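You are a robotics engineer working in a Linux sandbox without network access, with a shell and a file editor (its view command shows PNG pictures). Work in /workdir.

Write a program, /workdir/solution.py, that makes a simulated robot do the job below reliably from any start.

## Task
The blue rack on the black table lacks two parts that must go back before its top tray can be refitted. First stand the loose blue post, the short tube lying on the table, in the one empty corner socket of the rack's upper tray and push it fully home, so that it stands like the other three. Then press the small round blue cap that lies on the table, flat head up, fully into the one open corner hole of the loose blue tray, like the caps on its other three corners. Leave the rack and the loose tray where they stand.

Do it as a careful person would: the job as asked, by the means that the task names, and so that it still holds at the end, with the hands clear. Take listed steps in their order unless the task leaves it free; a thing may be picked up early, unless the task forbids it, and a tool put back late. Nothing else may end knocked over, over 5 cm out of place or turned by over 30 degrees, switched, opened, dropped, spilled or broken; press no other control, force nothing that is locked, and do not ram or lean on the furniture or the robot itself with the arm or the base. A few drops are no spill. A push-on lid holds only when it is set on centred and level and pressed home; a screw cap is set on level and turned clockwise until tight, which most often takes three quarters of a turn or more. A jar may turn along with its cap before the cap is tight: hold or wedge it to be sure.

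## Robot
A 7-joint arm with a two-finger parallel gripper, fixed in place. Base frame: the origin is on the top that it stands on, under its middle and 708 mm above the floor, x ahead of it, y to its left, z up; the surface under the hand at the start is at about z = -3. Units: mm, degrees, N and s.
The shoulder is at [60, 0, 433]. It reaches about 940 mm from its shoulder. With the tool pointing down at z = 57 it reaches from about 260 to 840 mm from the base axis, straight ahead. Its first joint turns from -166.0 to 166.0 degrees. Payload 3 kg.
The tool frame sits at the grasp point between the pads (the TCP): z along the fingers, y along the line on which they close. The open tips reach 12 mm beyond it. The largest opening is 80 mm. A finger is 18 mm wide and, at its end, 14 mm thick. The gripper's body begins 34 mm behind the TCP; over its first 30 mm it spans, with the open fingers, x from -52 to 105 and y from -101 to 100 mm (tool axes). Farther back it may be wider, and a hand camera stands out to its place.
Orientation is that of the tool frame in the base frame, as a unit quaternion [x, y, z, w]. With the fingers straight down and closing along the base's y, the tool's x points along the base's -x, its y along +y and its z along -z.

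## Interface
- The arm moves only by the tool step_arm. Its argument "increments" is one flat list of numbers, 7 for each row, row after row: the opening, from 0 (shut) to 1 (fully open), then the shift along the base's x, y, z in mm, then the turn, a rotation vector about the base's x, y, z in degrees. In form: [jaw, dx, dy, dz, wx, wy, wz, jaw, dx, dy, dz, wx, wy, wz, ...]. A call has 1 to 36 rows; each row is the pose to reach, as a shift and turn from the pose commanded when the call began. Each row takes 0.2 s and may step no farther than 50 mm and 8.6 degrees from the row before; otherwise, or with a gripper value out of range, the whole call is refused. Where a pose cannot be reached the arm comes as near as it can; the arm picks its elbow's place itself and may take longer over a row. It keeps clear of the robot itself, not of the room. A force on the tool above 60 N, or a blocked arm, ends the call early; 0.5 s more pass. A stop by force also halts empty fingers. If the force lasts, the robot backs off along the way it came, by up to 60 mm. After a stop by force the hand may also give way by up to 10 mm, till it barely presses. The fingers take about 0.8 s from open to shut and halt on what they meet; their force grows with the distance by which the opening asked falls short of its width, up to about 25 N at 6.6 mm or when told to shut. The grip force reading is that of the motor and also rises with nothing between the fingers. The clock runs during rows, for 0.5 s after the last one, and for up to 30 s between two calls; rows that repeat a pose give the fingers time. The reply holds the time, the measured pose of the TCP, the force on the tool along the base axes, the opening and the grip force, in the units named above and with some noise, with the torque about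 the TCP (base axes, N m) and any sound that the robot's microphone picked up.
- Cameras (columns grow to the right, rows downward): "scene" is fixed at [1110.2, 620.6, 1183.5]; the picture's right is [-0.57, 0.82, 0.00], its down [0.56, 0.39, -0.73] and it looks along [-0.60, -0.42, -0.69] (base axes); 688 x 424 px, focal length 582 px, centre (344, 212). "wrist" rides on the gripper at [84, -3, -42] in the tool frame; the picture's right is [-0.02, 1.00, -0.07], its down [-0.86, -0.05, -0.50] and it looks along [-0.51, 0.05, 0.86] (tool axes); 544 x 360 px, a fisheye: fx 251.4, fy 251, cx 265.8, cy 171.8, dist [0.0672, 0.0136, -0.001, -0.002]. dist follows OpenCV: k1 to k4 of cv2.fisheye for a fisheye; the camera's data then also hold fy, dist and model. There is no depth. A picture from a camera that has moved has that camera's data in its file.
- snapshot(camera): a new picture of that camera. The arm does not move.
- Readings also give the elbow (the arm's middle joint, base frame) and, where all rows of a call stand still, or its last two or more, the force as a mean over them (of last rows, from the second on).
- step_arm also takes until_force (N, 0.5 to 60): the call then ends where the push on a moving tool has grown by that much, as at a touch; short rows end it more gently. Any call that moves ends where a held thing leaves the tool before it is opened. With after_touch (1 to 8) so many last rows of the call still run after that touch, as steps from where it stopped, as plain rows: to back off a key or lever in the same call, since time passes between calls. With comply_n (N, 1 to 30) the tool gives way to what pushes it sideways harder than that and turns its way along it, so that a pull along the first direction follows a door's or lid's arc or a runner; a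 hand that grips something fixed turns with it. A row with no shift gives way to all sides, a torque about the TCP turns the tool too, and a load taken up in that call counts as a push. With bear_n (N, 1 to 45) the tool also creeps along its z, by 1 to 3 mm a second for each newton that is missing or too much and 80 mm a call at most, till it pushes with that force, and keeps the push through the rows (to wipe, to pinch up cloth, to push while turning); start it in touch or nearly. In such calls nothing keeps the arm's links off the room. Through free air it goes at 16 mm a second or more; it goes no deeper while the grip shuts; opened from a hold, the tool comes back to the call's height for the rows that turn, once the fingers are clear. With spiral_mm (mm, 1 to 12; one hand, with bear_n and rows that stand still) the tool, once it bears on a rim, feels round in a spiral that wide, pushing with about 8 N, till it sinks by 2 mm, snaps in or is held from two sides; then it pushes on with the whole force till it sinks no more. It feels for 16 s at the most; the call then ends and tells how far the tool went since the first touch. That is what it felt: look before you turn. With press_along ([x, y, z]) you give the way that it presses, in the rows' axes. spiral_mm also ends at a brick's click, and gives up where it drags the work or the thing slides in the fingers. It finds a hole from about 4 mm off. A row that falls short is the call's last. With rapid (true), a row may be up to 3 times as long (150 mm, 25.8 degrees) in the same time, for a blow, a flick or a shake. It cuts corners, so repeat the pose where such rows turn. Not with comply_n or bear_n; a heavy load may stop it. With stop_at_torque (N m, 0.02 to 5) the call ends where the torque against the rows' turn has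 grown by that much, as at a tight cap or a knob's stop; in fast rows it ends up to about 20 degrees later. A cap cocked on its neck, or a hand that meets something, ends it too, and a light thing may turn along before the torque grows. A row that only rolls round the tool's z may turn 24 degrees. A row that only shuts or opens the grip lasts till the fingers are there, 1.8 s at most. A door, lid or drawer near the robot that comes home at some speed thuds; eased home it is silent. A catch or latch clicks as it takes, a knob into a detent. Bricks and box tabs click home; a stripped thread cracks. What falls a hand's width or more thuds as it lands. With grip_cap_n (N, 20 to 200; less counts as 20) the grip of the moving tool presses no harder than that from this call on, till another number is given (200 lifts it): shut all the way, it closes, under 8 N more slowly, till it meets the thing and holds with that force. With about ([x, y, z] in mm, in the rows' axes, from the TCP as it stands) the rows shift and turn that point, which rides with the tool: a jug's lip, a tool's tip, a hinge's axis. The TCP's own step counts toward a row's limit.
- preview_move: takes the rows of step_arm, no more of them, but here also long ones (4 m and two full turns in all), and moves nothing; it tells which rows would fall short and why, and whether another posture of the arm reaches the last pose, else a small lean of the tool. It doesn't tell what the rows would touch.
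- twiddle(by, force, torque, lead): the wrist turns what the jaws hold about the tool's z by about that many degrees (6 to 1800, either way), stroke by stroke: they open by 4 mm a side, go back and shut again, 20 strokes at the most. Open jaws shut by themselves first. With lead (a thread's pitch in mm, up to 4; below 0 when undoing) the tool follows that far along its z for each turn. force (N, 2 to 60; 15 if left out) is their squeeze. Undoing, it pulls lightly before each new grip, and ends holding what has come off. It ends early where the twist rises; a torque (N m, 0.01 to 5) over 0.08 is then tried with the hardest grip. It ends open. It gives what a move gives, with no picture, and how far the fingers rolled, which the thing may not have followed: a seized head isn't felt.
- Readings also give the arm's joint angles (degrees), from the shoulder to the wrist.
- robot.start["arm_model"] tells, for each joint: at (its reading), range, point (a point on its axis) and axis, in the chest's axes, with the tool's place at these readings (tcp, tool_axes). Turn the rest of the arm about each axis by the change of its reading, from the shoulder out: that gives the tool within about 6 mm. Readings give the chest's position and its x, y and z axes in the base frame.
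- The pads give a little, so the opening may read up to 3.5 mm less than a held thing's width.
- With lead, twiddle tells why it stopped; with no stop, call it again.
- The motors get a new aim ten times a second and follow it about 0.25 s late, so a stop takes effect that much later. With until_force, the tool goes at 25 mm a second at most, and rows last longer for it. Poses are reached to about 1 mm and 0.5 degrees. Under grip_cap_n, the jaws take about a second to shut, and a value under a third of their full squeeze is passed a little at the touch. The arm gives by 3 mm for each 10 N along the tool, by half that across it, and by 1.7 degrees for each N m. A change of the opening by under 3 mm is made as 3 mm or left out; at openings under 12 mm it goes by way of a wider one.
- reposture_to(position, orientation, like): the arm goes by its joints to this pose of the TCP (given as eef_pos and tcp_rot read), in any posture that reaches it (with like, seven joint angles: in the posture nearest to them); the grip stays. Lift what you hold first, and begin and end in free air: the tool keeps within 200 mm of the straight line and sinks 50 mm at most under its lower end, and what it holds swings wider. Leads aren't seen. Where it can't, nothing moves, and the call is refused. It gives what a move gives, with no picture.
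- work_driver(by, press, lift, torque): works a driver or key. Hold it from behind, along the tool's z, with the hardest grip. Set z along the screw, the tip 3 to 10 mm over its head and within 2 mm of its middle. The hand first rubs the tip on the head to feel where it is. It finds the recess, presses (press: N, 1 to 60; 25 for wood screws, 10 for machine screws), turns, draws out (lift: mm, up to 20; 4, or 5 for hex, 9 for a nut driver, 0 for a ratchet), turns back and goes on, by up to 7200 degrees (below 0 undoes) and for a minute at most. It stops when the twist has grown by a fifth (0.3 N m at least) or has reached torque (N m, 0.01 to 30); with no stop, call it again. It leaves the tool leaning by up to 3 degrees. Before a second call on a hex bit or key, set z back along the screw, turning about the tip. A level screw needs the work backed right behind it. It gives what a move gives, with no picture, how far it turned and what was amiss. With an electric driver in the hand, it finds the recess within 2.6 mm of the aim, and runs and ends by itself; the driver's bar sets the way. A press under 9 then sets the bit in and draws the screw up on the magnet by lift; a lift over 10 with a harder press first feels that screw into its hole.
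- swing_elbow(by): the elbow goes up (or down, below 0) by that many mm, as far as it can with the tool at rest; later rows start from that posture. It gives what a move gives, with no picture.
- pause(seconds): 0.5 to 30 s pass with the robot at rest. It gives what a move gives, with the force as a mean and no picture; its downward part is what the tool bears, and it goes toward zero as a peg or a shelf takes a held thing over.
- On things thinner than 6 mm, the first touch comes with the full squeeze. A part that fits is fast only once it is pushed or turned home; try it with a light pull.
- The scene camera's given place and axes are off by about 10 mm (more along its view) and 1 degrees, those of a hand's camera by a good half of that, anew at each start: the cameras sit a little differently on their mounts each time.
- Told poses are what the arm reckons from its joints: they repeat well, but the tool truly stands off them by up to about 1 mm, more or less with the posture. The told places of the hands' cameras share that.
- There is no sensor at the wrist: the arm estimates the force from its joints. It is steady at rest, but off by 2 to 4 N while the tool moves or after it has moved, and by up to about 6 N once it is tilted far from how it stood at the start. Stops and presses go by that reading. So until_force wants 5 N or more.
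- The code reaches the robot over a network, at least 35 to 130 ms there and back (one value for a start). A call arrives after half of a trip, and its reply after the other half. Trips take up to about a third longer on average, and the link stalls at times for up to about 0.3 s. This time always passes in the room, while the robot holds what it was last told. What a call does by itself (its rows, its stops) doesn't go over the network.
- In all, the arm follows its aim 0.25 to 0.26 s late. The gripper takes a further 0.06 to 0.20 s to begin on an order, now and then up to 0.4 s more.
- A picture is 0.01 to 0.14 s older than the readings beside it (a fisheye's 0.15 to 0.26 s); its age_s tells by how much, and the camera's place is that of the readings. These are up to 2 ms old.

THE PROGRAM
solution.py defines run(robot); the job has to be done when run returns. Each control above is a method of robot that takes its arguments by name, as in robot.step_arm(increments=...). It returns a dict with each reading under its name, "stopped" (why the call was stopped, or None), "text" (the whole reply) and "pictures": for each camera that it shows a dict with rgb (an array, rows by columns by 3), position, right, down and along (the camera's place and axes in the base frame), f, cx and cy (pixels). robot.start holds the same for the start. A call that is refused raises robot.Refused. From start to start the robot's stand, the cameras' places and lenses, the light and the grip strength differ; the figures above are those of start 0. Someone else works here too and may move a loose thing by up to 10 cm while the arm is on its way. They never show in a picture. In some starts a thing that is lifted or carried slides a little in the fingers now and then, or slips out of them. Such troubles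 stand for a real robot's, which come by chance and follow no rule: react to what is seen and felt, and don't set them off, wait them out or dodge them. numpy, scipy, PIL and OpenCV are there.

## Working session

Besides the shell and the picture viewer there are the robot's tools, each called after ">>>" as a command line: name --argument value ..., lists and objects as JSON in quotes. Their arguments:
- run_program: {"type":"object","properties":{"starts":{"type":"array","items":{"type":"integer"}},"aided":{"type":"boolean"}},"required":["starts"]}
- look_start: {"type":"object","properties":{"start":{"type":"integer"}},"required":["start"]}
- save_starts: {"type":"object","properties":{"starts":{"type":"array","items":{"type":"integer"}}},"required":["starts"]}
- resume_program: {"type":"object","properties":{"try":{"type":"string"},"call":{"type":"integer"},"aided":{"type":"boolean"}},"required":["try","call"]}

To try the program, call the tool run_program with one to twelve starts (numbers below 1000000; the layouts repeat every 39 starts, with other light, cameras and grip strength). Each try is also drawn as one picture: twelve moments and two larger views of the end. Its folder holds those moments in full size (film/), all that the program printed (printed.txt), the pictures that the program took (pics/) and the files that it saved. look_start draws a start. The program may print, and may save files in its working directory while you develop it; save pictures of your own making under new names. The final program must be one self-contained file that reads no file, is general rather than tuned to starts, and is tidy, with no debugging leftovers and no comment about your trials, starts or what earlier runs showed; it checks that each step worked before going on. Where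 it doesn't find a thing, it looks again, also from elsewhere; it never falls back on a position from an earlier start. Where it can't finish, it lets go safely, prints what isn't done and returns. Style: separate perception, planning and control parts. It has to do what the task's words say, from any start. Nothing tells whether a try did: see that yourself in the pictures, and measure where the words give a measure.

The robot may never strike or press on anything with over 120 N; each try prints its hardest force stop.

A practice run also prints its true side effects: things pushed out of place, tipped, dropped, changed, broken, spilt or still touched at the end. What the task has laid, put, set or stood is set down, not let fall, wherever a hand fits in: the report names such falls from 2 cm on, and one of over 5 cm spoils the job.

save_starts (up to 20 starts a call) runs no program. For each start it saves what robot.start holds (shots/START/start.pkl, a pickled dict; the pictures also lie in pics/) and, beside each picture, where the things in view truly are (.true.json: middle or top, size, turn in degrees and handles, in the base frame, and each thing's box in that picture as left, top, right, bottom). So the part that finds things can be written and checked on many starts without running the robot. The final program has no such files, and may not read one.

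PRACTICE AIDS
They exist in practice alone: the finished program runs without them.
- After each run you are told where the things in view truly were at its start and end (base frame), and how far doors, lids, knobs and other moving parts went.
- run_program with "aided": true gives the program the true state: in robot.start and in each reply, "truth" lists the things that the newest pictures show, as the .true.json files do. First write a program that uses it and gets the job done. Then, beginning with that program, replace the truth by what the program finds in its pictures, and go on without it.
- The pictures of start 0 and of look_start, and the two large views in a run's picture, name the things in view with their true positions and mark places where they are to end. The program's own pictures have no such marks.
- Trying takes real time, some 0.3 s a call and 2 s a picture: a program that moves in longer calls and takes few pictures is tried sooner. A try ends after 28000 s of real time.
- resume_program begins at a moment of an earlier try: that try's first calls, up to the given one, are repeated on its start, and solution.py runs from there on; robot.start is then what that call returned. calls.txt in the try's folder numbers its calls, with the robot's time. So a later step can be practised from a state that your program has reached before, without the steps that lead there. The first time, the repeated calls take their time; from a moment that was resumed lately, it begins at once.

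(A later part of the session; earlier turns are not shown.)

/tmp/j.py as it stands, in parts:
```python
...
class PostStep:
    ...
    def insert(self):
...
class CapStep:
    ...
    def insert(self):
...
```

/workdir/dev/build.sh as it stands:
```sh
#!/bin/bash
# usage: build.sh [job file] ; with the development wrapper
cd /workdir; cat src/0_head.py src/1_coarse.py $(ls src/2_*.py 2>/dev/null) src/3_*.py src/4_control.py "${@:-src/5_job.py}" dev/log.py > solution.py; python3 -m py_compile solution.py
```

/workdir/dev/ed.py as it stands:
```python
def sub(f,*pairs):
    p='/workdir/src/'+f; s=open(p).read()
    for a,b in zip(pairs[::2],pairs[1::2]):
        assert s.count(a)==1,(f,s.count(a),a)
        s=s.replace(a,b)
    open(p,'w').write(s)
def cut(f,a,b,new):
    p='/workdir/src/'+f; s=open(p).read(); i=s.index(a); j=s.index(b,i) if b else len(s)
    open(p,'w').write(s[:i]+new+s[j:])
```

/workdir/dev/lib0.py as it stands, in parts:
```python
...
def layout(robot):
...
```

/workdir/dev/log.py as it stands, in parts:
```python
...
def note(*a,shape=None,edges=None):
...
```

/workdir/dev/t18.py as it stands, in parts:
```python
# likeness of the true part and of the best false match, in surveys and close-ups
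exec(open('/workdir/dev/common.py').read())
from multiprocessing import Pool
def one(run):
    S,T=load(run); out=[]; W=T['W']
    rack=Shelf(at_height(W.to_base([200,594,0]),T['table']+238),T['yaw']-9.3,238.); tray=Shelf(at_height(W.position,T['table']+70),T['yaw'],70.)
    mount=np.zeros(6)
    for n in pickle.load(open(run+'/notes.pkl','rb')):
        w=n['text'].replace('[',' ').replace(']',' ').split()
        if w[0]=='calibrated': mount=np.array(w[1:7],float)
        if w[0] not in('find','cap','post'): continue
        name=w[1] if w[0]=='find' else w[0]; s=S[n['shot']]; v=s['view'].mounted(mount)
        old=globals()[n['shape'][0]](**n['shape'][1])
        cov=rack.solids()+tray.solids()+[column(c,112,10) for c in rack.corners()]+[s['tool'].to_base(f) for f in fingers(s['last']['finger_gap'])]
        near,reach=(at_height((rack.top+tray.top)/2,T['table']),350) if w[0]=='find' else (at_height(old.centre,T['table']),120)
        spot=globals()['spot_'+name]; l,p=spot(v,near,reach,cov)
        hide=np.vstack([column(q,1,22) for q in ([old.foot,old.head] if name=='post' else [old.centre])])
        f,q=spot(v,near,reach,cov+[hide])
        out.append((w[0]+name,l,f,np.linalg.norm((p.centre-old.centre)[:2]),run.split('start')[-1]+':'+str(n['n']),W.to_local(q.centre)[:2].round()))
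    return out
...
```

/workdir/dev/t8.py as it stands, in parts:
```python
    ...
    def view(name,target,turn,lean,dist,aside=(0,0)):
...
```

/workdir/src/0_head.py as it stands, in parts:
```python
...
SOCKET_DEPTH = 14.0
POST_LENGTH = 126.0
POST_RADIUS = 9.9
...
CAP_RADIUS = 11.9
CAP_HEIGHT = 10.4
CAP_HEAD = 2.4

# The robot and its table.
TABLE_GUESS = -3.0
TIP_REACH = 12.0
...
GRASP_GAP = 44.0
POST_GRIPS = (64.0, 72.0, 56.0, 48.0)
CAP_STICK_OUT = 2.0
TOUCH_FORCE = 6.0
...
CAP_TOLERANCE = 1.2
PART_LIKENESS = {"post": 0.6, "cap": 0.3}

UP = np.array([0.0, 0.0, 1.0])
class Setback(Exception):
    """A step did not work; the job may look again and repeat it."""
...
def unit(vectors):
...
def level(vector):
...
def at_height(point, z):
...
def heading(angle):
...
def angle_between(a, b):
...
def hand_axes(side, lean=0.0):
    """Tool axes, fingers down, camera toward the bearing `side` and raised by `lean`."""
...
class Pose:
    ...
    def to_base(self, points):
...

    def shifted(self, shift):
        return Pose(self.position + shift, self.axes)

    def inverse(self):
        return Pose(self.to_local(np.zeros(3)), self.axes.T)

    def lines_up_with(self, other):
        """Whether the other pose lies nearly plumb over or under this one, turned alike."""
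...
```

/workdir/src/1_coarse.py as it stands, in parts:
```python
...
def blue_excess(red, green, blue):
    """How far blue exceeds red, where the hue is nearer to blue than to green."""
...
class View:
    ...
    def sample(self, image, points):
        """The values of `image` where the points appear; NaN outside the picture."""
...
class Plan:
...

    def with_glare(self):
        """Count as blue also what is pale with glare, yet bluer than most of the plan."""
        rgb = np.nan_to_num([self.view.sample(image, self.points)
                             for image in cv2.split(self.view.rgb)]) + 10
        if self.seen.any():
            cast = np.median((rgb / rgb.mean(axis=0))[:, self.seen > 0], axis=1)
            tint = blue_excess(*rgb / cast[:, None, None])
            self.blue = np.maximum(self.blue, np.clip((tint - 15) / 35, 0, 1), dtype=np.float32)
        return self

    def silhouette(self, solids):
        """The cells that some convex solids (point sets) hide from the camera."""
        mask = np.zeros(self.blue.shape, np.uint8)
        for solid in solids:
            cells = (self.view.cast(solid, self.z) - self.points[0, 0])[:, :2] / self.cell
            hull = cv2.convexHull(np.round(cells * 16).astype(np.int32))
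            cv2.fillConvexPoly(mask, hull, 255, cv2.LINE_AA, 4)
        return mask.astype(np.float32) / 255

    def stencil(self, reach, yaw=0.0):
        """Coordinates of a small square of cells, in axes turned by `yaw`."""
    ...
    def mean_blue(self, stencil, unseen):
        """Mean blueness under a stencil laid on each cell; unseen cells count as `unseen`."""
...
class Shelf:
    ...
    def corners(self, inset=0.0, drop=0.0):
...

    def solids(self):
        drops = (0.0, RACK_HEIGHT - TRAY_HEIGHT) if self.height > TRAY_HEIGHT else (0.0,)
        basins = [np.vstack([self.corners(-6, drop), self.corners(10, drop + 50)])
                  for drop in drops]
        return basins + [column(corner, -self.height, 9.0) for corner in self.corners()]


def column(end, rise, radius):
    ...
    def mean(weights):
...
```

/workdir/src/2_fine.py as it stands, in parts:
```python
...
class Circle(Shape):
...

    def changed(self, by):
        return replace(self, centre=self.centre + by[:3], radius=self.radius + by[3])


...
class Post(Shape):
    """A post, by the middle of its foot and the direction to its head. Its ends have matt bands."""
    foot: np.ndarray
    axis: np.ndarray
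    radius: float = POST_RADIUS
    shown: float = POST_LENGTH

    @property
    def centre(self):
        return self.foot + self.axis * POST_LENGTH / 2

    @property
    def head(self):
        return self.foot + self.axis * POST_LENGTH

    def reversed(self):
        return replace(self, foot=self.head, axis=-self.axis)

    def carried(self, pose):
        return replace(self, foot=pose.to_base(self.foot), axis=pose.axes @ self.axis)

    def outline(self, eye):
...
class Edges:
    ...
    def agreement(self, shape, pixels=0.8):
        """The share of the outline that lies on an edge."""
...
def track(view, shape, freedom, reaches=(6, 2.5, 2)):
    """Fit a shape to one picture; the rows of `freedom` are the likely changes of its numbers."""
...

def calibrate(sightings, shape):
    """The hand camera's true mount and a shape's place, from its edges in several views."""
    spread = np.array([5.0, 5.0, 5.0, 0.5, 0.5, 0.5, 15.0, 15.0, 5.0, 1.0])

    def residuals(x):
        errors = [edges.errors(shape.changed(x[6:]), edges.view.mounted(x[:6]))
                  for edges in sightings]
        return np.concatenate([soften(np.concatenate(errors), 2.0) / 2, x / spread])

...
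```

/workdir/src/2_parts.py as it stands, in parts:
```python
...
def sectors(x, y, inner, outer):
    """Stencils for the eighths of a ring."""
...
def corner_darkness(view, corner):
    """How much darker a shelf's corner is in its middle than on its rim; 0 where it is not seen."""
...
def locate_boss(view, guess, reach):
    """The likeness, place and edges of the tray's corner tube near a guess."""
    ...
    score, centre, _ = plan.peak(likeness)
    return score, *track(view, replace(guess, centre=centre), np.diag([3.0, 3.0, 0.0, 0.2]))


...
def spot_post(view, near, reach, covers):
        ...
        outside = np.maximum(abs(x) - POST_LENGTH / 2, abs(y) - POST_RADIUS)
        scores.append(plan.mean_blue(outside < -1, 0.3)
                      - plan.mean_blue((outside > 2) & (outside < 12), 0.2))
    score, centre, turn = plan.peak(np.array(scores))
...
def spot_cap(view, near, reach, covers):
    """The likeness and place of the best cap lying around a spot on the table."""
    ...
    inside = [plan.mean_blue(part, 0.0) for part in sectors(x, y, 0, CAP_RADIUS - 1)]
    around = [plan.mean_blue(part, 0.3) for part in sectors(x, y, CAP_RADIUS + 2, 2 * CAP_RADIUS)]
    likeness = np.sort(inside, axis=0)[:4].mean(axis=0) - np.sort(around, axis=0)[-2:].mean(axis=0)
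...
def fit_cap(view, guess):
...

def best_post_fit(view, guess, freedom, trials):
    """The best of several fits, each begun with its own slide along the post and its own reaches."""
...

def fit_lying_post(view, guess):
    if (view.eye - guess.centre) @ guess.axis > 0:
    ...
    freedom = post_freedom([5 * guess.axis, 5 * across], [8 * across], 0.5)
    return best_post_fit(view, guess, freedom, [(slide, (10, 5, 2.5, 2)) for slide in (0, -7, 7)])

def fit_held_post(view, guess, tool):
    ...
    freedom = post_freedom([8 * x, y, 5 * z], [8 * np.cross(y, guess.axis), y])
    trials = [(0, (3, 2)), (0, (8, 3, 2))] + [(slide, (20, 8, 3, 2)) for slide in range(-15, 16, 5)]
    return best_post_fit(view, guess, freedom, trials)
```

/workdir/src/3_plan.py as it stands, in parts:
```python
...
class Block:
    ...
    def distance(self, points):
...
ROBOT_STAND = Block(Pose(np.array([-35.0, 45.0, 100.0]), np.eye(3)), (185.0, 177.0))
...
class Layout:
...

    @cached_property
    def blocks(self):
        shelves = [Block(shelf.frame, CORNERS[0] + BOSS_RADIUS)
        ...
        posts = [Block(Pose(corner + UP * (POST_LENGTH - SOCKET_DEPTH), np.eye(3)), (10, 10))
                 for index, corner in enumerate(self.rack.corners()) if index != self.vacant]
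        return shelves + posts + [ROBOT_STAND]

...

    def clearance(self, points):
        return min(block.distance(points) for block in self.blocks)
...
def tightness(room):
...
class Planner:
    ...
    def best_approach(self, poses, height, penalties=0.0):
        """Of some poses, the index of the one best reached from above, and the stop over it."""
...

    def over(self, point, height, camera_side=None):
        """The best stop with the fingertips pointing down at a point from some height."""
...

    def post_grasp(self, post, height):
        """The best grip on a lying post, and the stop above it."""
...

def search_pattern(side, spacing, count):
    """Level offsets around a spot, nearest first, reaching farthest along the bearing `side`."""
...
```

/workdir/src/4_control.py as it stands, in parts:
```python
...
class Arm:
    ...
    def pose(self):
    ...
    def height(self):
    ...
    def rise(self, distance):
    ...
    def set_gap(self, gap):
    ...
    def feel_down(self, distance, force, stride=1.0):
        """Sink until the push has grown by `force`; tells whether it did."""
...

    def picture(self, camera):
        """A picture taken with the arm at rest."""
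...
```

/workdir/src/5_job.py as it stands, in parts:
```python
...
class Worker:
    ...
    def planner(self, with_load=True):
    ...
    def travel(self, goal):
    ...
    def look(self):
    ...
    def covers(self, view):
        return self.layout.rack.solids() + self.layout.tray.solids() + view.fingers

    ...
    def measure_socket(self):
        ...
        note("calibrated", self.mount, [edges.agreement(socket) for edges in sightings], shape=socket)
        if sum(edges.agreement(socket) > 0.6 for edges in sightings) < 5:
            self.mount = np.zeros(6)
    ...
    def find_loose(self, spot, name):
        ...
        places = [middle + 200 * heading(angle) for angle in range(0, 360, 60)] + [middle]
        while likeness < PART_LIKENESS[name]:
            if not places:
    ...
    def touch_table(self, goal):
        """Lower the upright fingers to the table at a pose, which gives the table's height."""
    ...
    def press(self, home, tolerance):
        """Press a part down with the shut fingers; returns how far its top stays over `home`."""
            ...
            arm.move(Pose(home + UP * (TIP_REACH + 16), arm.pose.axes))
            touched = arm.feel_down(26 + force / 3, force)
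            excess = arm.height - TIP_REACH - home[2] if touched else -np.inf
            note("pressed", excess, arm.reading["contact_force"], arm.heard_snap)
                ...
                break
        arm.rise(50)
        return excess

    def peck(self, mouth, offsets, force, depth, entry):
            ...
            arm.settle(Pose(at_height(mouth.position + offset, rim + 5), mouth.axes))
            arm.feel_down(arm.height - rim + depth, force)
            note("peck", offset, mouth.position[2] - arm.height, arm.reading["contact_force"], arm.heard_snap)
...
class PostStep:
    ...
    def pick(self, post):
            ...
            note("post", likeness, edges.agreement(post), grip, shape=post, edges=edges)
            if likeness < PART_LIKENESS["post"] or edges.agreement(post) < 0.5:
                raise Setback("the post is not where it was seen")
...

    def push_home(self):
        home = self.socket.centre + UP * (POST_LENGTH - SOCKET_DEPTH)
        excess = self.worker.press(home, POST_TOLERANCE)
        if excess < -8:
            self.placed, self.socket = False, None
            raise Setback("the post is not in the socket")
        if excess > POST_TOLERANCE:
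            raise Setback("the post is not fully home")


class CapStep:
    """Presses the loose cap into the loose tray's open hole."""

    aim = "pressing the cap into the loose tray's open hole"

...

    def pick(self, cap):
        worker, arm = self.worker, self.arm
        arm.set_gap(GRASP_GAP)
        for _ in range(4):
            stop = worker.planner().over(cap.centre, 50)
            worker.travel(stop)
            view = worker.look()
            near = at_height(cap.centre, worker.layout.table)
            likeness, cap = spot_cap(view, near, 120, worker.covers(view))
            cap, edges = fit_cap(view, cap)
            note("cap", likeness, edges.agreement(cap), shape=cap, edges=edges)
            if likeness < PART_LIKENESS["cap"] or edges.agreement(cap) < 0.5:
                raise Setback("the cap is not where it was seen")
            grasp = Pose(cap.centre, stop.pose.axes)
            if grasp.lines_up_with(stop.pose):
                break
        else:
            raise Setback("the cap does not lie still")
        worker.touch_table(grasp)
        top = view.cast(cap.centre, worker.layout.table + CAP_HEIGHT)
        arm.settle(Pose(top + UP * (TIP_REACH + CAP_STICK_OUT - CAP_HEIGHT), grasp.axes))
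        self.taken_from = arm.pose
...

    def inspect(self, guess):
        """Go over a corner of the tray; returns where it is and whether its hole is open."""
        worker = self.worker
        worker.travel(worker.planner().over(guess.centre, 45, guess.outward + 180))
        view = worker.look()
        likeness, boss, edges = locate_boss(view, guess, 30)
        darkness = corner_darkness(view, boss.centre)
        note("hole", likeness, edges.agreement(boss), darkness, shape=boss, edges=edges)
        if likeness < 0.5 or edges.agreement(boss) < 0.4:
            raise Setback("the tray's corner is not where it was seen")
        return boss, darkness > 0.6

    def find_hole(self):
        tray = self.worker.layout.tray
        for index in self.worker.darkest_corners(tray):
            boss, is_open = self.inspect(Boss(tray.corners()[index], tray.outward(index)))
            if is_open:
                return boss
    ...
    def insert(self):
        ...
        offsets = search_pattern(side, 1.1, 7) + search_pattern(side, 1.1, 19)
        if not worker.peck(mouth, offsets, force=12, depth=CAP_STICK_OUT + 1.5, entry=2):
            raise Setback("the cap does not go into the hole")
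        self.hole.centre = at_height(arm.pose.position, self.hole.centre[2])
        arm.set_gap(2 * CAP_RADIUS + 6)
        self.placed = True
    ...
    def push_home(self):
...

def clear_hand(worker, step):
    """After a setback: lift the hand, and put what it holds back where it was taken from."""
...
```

View /workdir/pics/v.png

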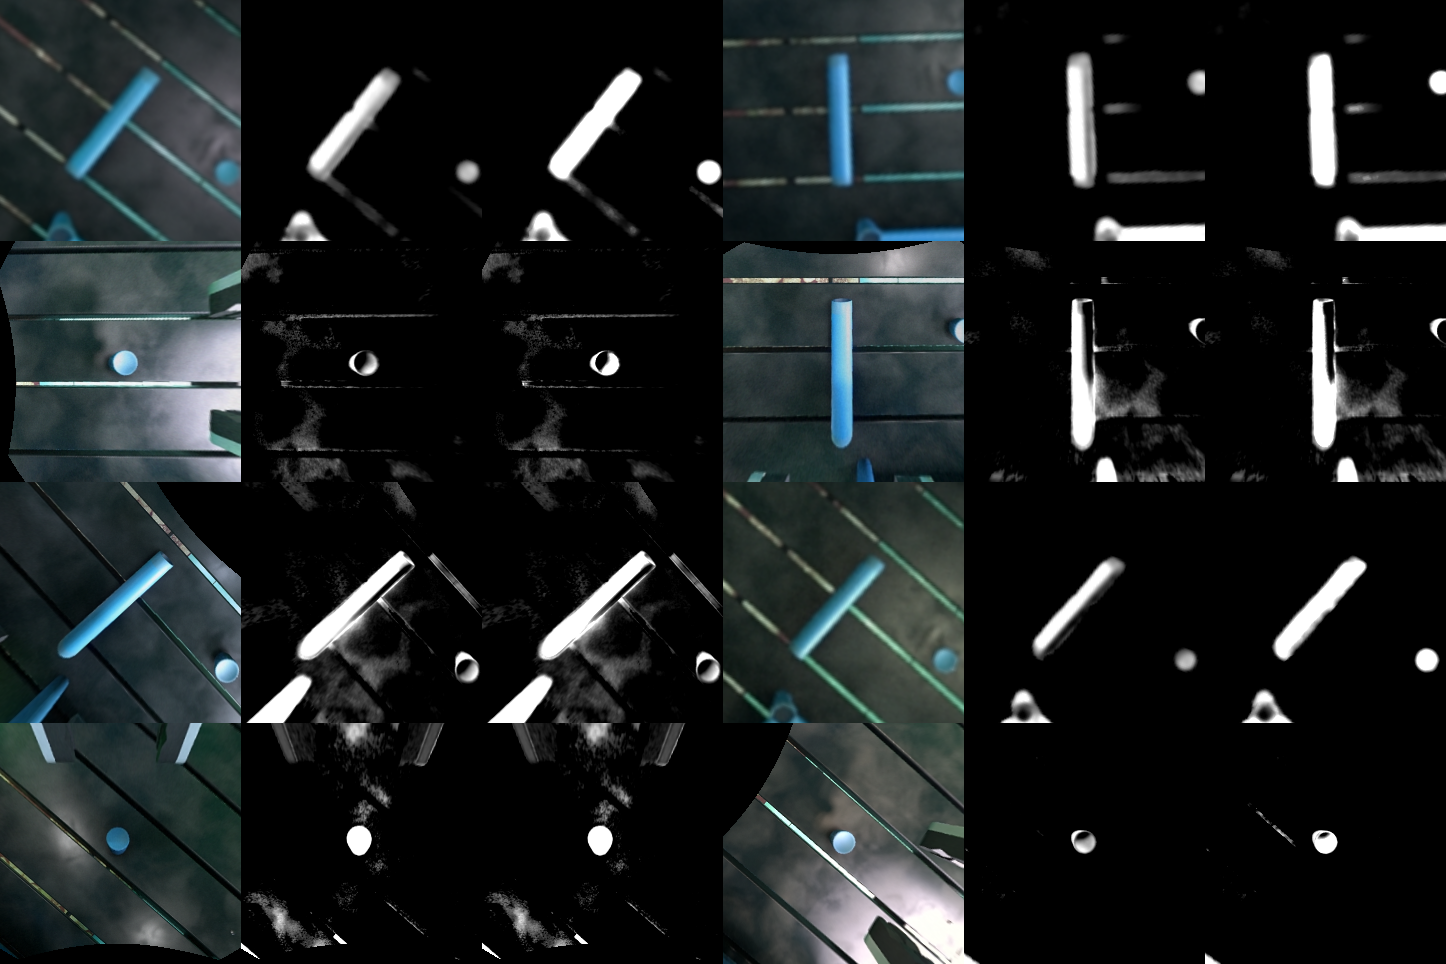

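```bash
cd /workdir && cat > /tmp/e.py <<'EOF'
import sys; sys.path.insert(0,'/workdir/dev')
from ed import *
cut('1_coarse.py','    def with_glare','    def silhouette','''    def with_glare(self):
        """Count as blue what glare has paled, and what it has whitened right beside blue."""
        if self.seen.any():
            rgb = np.nan_to_num([self.view.sample(image, self.points)
                                 for image in cv2.split(self.view.rgb)]) + 10
            cast = np.median((rgb / rgb.mean(axis=0))[:, self.seen > 0], axis=1)
            tint = np.clip((blue_excess(*rgb / cast[:, None, None]) - 15) / 35, 0, 1)
            blue = np.maximum(self.blue, tint, dtype=np.float32)
            beside = cv2.dilate(blue, (np.hypot(*self.stencil(5.0)) <= 5).astype(np.uint8))
            self.blue = np.where(rgb[2] > 190, beside, blue)
        return self

''')
sub('2_parts.py','sectors(x, y, CAP_RADIUS + 2, 2 * CAP_RADIUS)','sectors(x, y, CAP_RADIUS + 3, 2 * CAP_RADIUS)',
'''        scores.append(plan.mean_blue(outside < -1, 0.3)
                      - plan.mean_blue((outside > 2) & (outside < 12), 0.2))''',
'''        flanks = [plan.mean_blue((outside > 2) & (outside < 12) & side, 0.2)
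                  for side in (y >= 0, y <= 0)]
        scores.append(plan.mean_blue(outside < -1, 0.3) - np.maximum(*flanks))''')
EOF
python3 /tmp/e.py; sed -i 's/for c in rack.corners()\]/for c in rack.corners() if name=="cap" or np.linalg.norm(c-T["sock"])>30]/' dev/t18.py; export OMP_NUM_THREADS=1; time python3 dev/t18.py runs/01[679]*
```

```text
capcap 38 true 0.72@10:80 0.79@65:68 0.89@13:81 0.89@15:73 0.89@2:66 
   false 0.32@57:65[106. 377.] 0.23@59:72[ 84. 316.] 0.22@68:67[ 87. 322.] 0.19@5:71[ 85. 322.] 
   off 3.2@11:76 3.0@8:66 3.0@16:76
findcap 40 true 0.73@58:66 0.73@62:63 0.74@63:63 0.76@65:64 0.77@14:121 
   false 0.39@59:67[-195.   77.] 0.11@7:65[-207.  147.] 0.11@57:61[-194.  514.] 0.09@9:62[-199.  507.] 
   off 3.4@16:71 3.2@67:108 3.2@60:73
findpost 30 true 0.70@16:34 0.71@66:29 0.74@10:27 0.75@65:30 0.77@64:27 
   false 0.35@67:28[-201.  421.] 0.31@4:29[-251.  289.] 0.30@59:27[-215.   64.] 0.30@10:27[-248.  275.] 
   off 14.1@8:29 14.0@12:28 13.4@3:28
postpost 33 true 0.79@63:32 0.80@65:35 0.81@67:34 0.86@10:32 0.89@4:34 
   false 0.28@59:32[-38. 307.] 0.27@1:39[-39. 303.] 0.25@6:37[-37. 311.] 0.25@10:32[-35. 275.] 
   off 17.4@6:31 13.9@7:33 8.1@4:34
real	1m5.944s
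user	2m5.122s
sys	0m1.908s
```

```bash
cd /workdir && cat > /tmp/e.py <<'EOF'
import sys; sys.path.insert(0,'/workdir/dev')
from ed import *
sub('0_head.py','PART_LIKENESS = {"post": 0.6, "cap": 0.3}','PART_LIKENESS = 0.5','CAP_STICK_OUT = 2.0','CAP_STICK_OUT = 2.5','CAP_HEAD = 2.4\n','CAP_HEAD = 2.4\nCAP_LEAD_IN = 4.0\n')
sub('2_fine.py','''def calibrate(''','''def best_track(view, guess, freedom, trials):
    """The best of several fits, each begun with its own shift of the guess and its own reaches."""
    fits = [track(view, guess.shifted(shift), freedom, reaches) for shift, reaches in trials]
    return max(fits, key=lambda fit: fit[1].agreement(fit[0], 1.2)
               - np.linalg.norm(fit[0].centre - guess.centre) / 300)


def calibrate(''','''    def changed(self, by):
        return replace(self, centre=self.centre + by[:3], radius=self.radius + by[3])
''','''    def shifted(self, shift):
        return replace(self, centre=self.centre + shift)

    def changed(self, by):
        return replace(self.shifted(by[:3]), radius=self.radius + by[3])
''','''    def changed(self, by):
        return replace(self, foot=self.foot + by[:3], radius=self.radius + by[3],''','''    def shifted(self, shift):
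        return replace(self, foot=self.foot + shift)

    def changed(self, by):
        return replace(self.shifted(by[:3]), radius=self.radius + by[3],''')
cut('2_parts.py','def best_post_fit','def fit_lying_post','')
sub('2_parts.py','''    return best_post_fit(view, guess, freedom, [(slide, (10, 5, 2.5, 2)) for slide in (0, -7, 7)])''',
'''    trials = [(slide * guess.axis, (10, 5, 2.5, 2)) for slide in (0, -7, 7)]
    return best_track(view, guess, freedom, trials)''',
'''    trials = [(0, (3, 2)), (0, (8, 3, 2))] + [(slide, (20, 8, 3, 2)) for slide in range(-15, 16, 5)]
    return best_post_fit(view, guess, freedom, trials)''','''    trials = [(0, (3, 2)), (0, (8, 3, 2))]
    trials += [(slide * guess.axis, (20, 8, 3, 2)) for slide in range(-15, 16, 5)]
    return best_track(view, guess, freedom, trials)''',
'''    return score, *track(view, replace(guess, centre=centre), np.diag([3.0, 3.0, 0.0, 0.2]))''',
'''    trials = [(0, (6, 2.5, 2))]
    trials += [(out * unit(level(centre - view.eye)), (3, 2.5, 2)) for out in (0, 1.5, 3)]
    freedom = np.diag([3.0, 3.0, 0.0, 0.2])
    return score, *best_track(view, replace(guess, centre=centre), freedom, trials)''')
sub('3_plan.py','''    def clearance(self, points):''','''    def solids(self):
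        posts = [column(corner, POST_LENGTH - SOCKET_DEPTH, POST_RADIUS) for corner in self.sockets]
        return self.rack.solids() + self.tray.solids() + posts

    def clearance(self, points):''','''                 for index, corner in enumerate(self.rack.corners()) if index != self.vacant]
''','''                 for corner in self.sockets]
''','''    @cached_property
    def blocks(self):''','''    @property
    def sockets(self):
        """The rack's corners that hold a post."""
        return [corner for index, corner in enumerate(self.rack.corners()) if index != self.vacant]

    @cached_property
    def blocks(self):''')
cut('3_plan.py','    def over(self','    def post_grasp','''    def over(self, point, height, sides=range(0, 360, 30)):
        """The best stop with the fingertips pointing down at a point from some height."""
        poses = [Pose(point + UP * (TIP_REACH + 10), hand_axes(side)) for side in sides]
        # A press aims below the point, and the robot takes no aim that lies in its own stand.
        rooms = [ROBOT_STAND.distance(pose.to_base(self.points) - 35 * UP) for pose in poses]
        return self.best_approach(poses, height - 10, tightness(np.array(rooms)))[1]

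''')
sub('4_control.py','''    def picture(self''','''    def sink(self, height, force):
        """Sink to a height, unless the push grows by `force` before."""
        limit = self.push + force
        for _ in range(4):
            stopped = self.feel_down(self.height - height + 0.5, force)
            if stopped or self.height <= height or self.push > limit:
                break

    def picture(self''','''    @property
    def holds_something''','''    @property
    def push(self):
        return self.reading["contact_force"][2]

    @property
    def holds_something''')
sub('5_job.py','self.layout.rack.solids() + self.layout.tray.solids() + view.fingers','self.layout.solids() + view.fingers',
'PART_LIKENESS[name]','PART_LIKENESS','PART_LIKENESS["post"]','PART_LIKENESS','for edges in sightings) < 5','for edges in sightings) < 4',
'''            touched = arm.feel_down(26 + force / 3, force)
''','''            touched = arm.feel_down(26 + force / 2, force) or arm.push > 2 * TOUCH_FORCE
''','arm.feel_down(arm.height - rim + depth, force)','arm.sink(rim - depth, force)',
'''        arm.rise(50)
        return excess''','''        arm.rise(55)
        return excess''')
cut('5_job.py','    def pick(self, cap)','        worker.touch_table(grasp)','''    def pick(self, cap):
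        worker, arm = self.worker, self.arm
        arm.set_gap(GRASP_GAP)
        sides = np.arange(0, 360, 30)
        for _ in range(4):
            stop = worker.planner().over(cap.centre, 50, sides)
            worker.travel(stop)
            view = worker.look()
            near = at_height(cap.centre, worker.layout.table)
            likeness, seen = spot_cap(view, near, 120, worker.covers(view))
            seen, edges = fit_cap(view, seen)
            note("cap", likeness, edges.agreement(seen), shape=seen, edges=edges)
            if likeness < PART_LIKENESS or edges.agreement(seen) < 0.6:
                sides = other_sides(sides, stop.pose, 40)
                continue
            cap, grasp = seen, Pose(seen.centre, stop.pose.axes)
            if grasp.lines_up_with(stop.pose):
                break
        else:
            raise Setback("the cap is not where it was seen")
''')
cut('5_job.py','    def inspect(self','    def find_hole','''    def inspect(self, guess):
        """Go over a corner of the tray; returns where it is and whether its hole is open."""
        worker = self.worker
        sides = guess.outward + np.arange(140, 221, 20)
        for _ in range(2):
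            stop = worker.planner().over(guess.centre, 45, sides)
            worker.travel(stop)
            view = worker.look()
            likeness, boss, edges = locate_boss(view, guess, 30)
            darkness = corner_darkness(view, boss.centre)
            note("hole", likeness, edges.agreement(boss), darkness, shape=boss, edges=edges)
            if likeness > PART_LIKENESS and edges.agreement(boss) > 0.5:
                return boss, darkness > 0.6
            sides = other_sides(sides, stop.pose, 30)
        raise Setback("the tray's corner is not where it was seen")

''')
sub('5_job.py','force=12, depth=CAP_STICK_OUT + 1.5, entry=2)','force=9, depth=CAP_STICK_OUT - 0.5, entry=1.8)',
'''        arm.set_gap(2 * CAP_RADIUS + 6)''','''        arm.rise(0.8)
        arm.set_gap(2 * CAP_RADIUS + 6)''')
cut('5_job.py','''    def push_home(self):
        _, is_open''','def clear_hand','''    def push_home(self):
        standing, is_open = self.inspect(self.hole.shifted(UP * (CAP_HEIGHT - CAP_LEAD_IN)))
        if not is_open:
            self.hole.centre = at_height(standing.centre, self.hole.centre[2])
            home = self.hole.shifted(UP * CAP_HEAD)
            if self.worker.press(home.centre, CAP_TOLERANCE) > CAP_TOLERANCE:
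                raise Setback("the cap is not fully home")
            _, is_open = self.inspect(home)
        if is_open:
            self.placed = False
            raise Setback("the cap is not in the hole")


''')
sub('3_plan.py','def search_pattern(','''def other_sides(sides, pose, apart):
    """Those of some bearings for the hand's camera that differ from its bearing at a pose."""
    return [side for side in sides if angle_between(heading(side), pose.axes[:, 0]) > apart]


def search_pattern(''')
EOF
python3 /tmp/e.py; export OMP_NUM_THREADS=1; python3 dev/t16.py runs/01[679]*; cat dev/t8.py; cat dev/t14.py | head -30
```

```text
cap 34 mean [ 0.02 -0.04 11.92  0.99  0.95] sd [0.89 0.73 0.15 0.03 0.06] min [-1.8  -2.07 11.62  0.84  0.72] max [ 2.29  1.13 12.18  1.    1.  ]
hole 29 mean [ 0.05  0.05 12.08  0.99  0.83] sd [0.67 0.45 0.1  0.02 0.03] min [-1.55 -1.13 11.85  0.94  0.75] max [ 1.33  1.13 12.28  1.    0.88]
capped 31 mean [-1.77  0.48 12.18  1.    0.87] sd [1.91 1.84 0.13 0.02 0.04] min [-5.37 -3.7  12.02  0.9   0.78] max [ 1.92  4.23 12.54  1.    0.94]
diff 28 mean [ 0.02  0.2   0.2  -0.01 -0.12] sd [0.6  0.67 0.08 0.02 0.08] min [-1.66 -0.94  0.01 -0.06 -0.24] max [0.98 2.07 0.36 0.   0.12]
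# offline planning stress test: t8.py seed0 count shift
exec(open('/workdir/dev/common.py').read())
from multiprocessing import Pool
SH=float(sys.argv[3])
def one(s):
    rng=np.random.default_rng(s)
    st=pickle.load(open(f'shots/{s%39}/start.pkl','rb')); T=truth(s); W=T['W']; yaw=T['yaw']; k=Kinematics(st)
    L=Layout(T['table'],Shelf(W.to_base([200,594,238]),yaw-9.3,238),Shelf(W.to_base([0,0,70]),yaw,70),None)
    tool=Pose(np.array(st['eef_pos']),Rotation.from_quat(st['tcp_rot']).as_matrix()); told=View(st['pictures']['wrist']).told
    cam=Pose(tool.to_local(told.position),tool.axes.T@told.axes)
    S=dict(q=np.array(st['joint angles']),gap=80,held=None,L=L); o=[f'{s}:']; t0=time.time()
    P=lambda load=True:Planner(k,S['L'],S['q'],hand_points(S['gap'],S['held'] if load else None))
    def go(name,stop):
        t=time.time(); p=P(); S['name']=name; r=p.route(stop); q=S['q']; room=999
        for x in r:
            for j in np.linspace(q,x.joints,30)[3:-3]:
                a,_,w=k.forward(j); room=min(room,p.room(a),p.wrist_room(w))
            q=x.joints
        S['q']=stop.joints; m=k.margins(stop.joints).min()
        if len(r)>2 or room<20 or m<8 or time.time()-t>8: o.append(f'{name}[n{len(r)} room{room:.0f} m{m:.0f} {time.time()-t:.0f}s]')
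    def lin(pose): S['q']=P().beside(S['q'],pose).joints
    def view(name,target,turn,lean,dist,aside=(0,0)):
        stop=P().viewpoint(cam,target,hand_axes(bearing(k.toward_base(target))+turn,lean),dist,aside)
        if stop is None: o.append(name+':none')
        else: go(name,stop)
    def survey():
        turn=bearing(L.rack.top-L.tray.top)+90-bearing(k.toward_base(L.work_spot)); S['gap']=80
        view('survey',L.work_spot,(turn+90)%180-90,26,500)
    def moved(p,pts):
        while 1:
            c=p+heading(rng.uniform(0,360))*rng.uniform(SH/2,SH)
            if L.clearance(c+pts)>12 or SH==0: return c
    try:
        if L.before_rack(tool.position)<150: lin(tool.shifted(100*P().way_out()))
        survey(); view('corner',T['sock'],-60,8,250); S['L']=replace(L,vacant=2)
        for i,v in enumerate(Worker.CALIBRATION_VIEWS): view(f'cal{i}',T['sock'],*v)
        S['gap']=44; ax=heading(yaw+90+rng.uniform(-.3,.3)*SH); c=moved(T['post'],np.outer([-63,0,63],ax)); S['name']='grasp'
        if SH: o.append(str(W.to_local(c)[:2].round()))
        grip,stop=P().post_grasp(Post(c-63*ax,ax),70); go('grasp',stop)
        if grip.skew or grip.distance!=70: o.append(f'grip {grip.distance} {grip.skew}')
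        S['held']=HeldPost(np.array([grip.distance,0,2.1]),np.array([-1.,0,0])); S['gap']=18
        sock=Hole(T['sock'],yaw-144.3); stop=P(False).post_insertion(S['held'],sock,60); go('ins',stop); side=bearing(-stop.pose.axes[:,2])

        lin(stop.pose.shifted(-72*UP+70*heading(side))); S.update(held=None,gap=0,L=L)
        stop=P().over(T['sock']+UP*112,40); go('top',stop); survey(); S['gap']=44; S['name']='cap'
        go('cap',P().over(moved(T['cap'],np.zeros((1,3))),50)); S['gap']=22; S['name']='hole'
        stop=P().over(T['hole'],40,yaw+225); go('hole',stop)

    except Setback as e: o.append(f'FAIL {S["name"]} {e}')
    return ' '.join(o).replace(', ',',')+f' {time.time()-t0:.0f}s'
with Pool() as p:
    for o in p.imap(one,range(int(sys.argv[1]),int(sys.argv[1])+int(sys.argv[2]))): print(o,flush=True)
exec(open('/workdir/dev/common.py').read())
ims=[]; rng=np.random.default_rng(0)
for run in sorted(glob.glob('runs/01[56]*')):
    S,T=load(run); print(run)
    N=pickle.load(open(run+'/notes.pkl','rb'))
    n=[n for n in N if n['text'].startswith('post')][0]
    s=S[n['shot']]; v=s['view']; v.pose=Pose(*n['pose']); W=T['W']; yaw=T['yaw']
    L=Layout(T['table'],Shelf(W.to_base([200,594,238]),yaw-9.3,238),Shelf(W.to_base([0,0,70]),yaw,70),None)
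    cov=L.rack.solids()+L.tray.solids()+[s['tool'].to_base(f) for f in fingers(44)]
    l,p=spot_post(v,at_height(T['post'],n['shape'][1]['foot'][2]-9.9),120,cov); q,e=fit_lying_post(v,p); print('  lying',p.centre-T['post'],q.centre-T['post'],e.agreement(q).round(2))
    for n in [n for n in N if n['text'].startswith('held')][1:3]:
        s=S[n['shot']]; v=s['view']; v.pose=Pose(*n['pose']); g=HeldPost(**n['shape'][1]); o=[]
        for d in ([0,0,0],[8,0,2],[-8,0,-3]):
            q,e=fit_held_post(v,replace(g,foot=g.foot+s['tool'].axes@d),s['tool']); o.append(f"{((q.foot-g.foot)@s['tool'].axes).round(1)} {e.agreement(q,1.5):.2f}")
        print('  held',*o)
    ims.append(draw(v,q,e,260))
cv2.imwrite('pics/v.png',mont(ims,6))
```

```bash
cd /workdir && dev/build.sh
```

```text
(no output)
```

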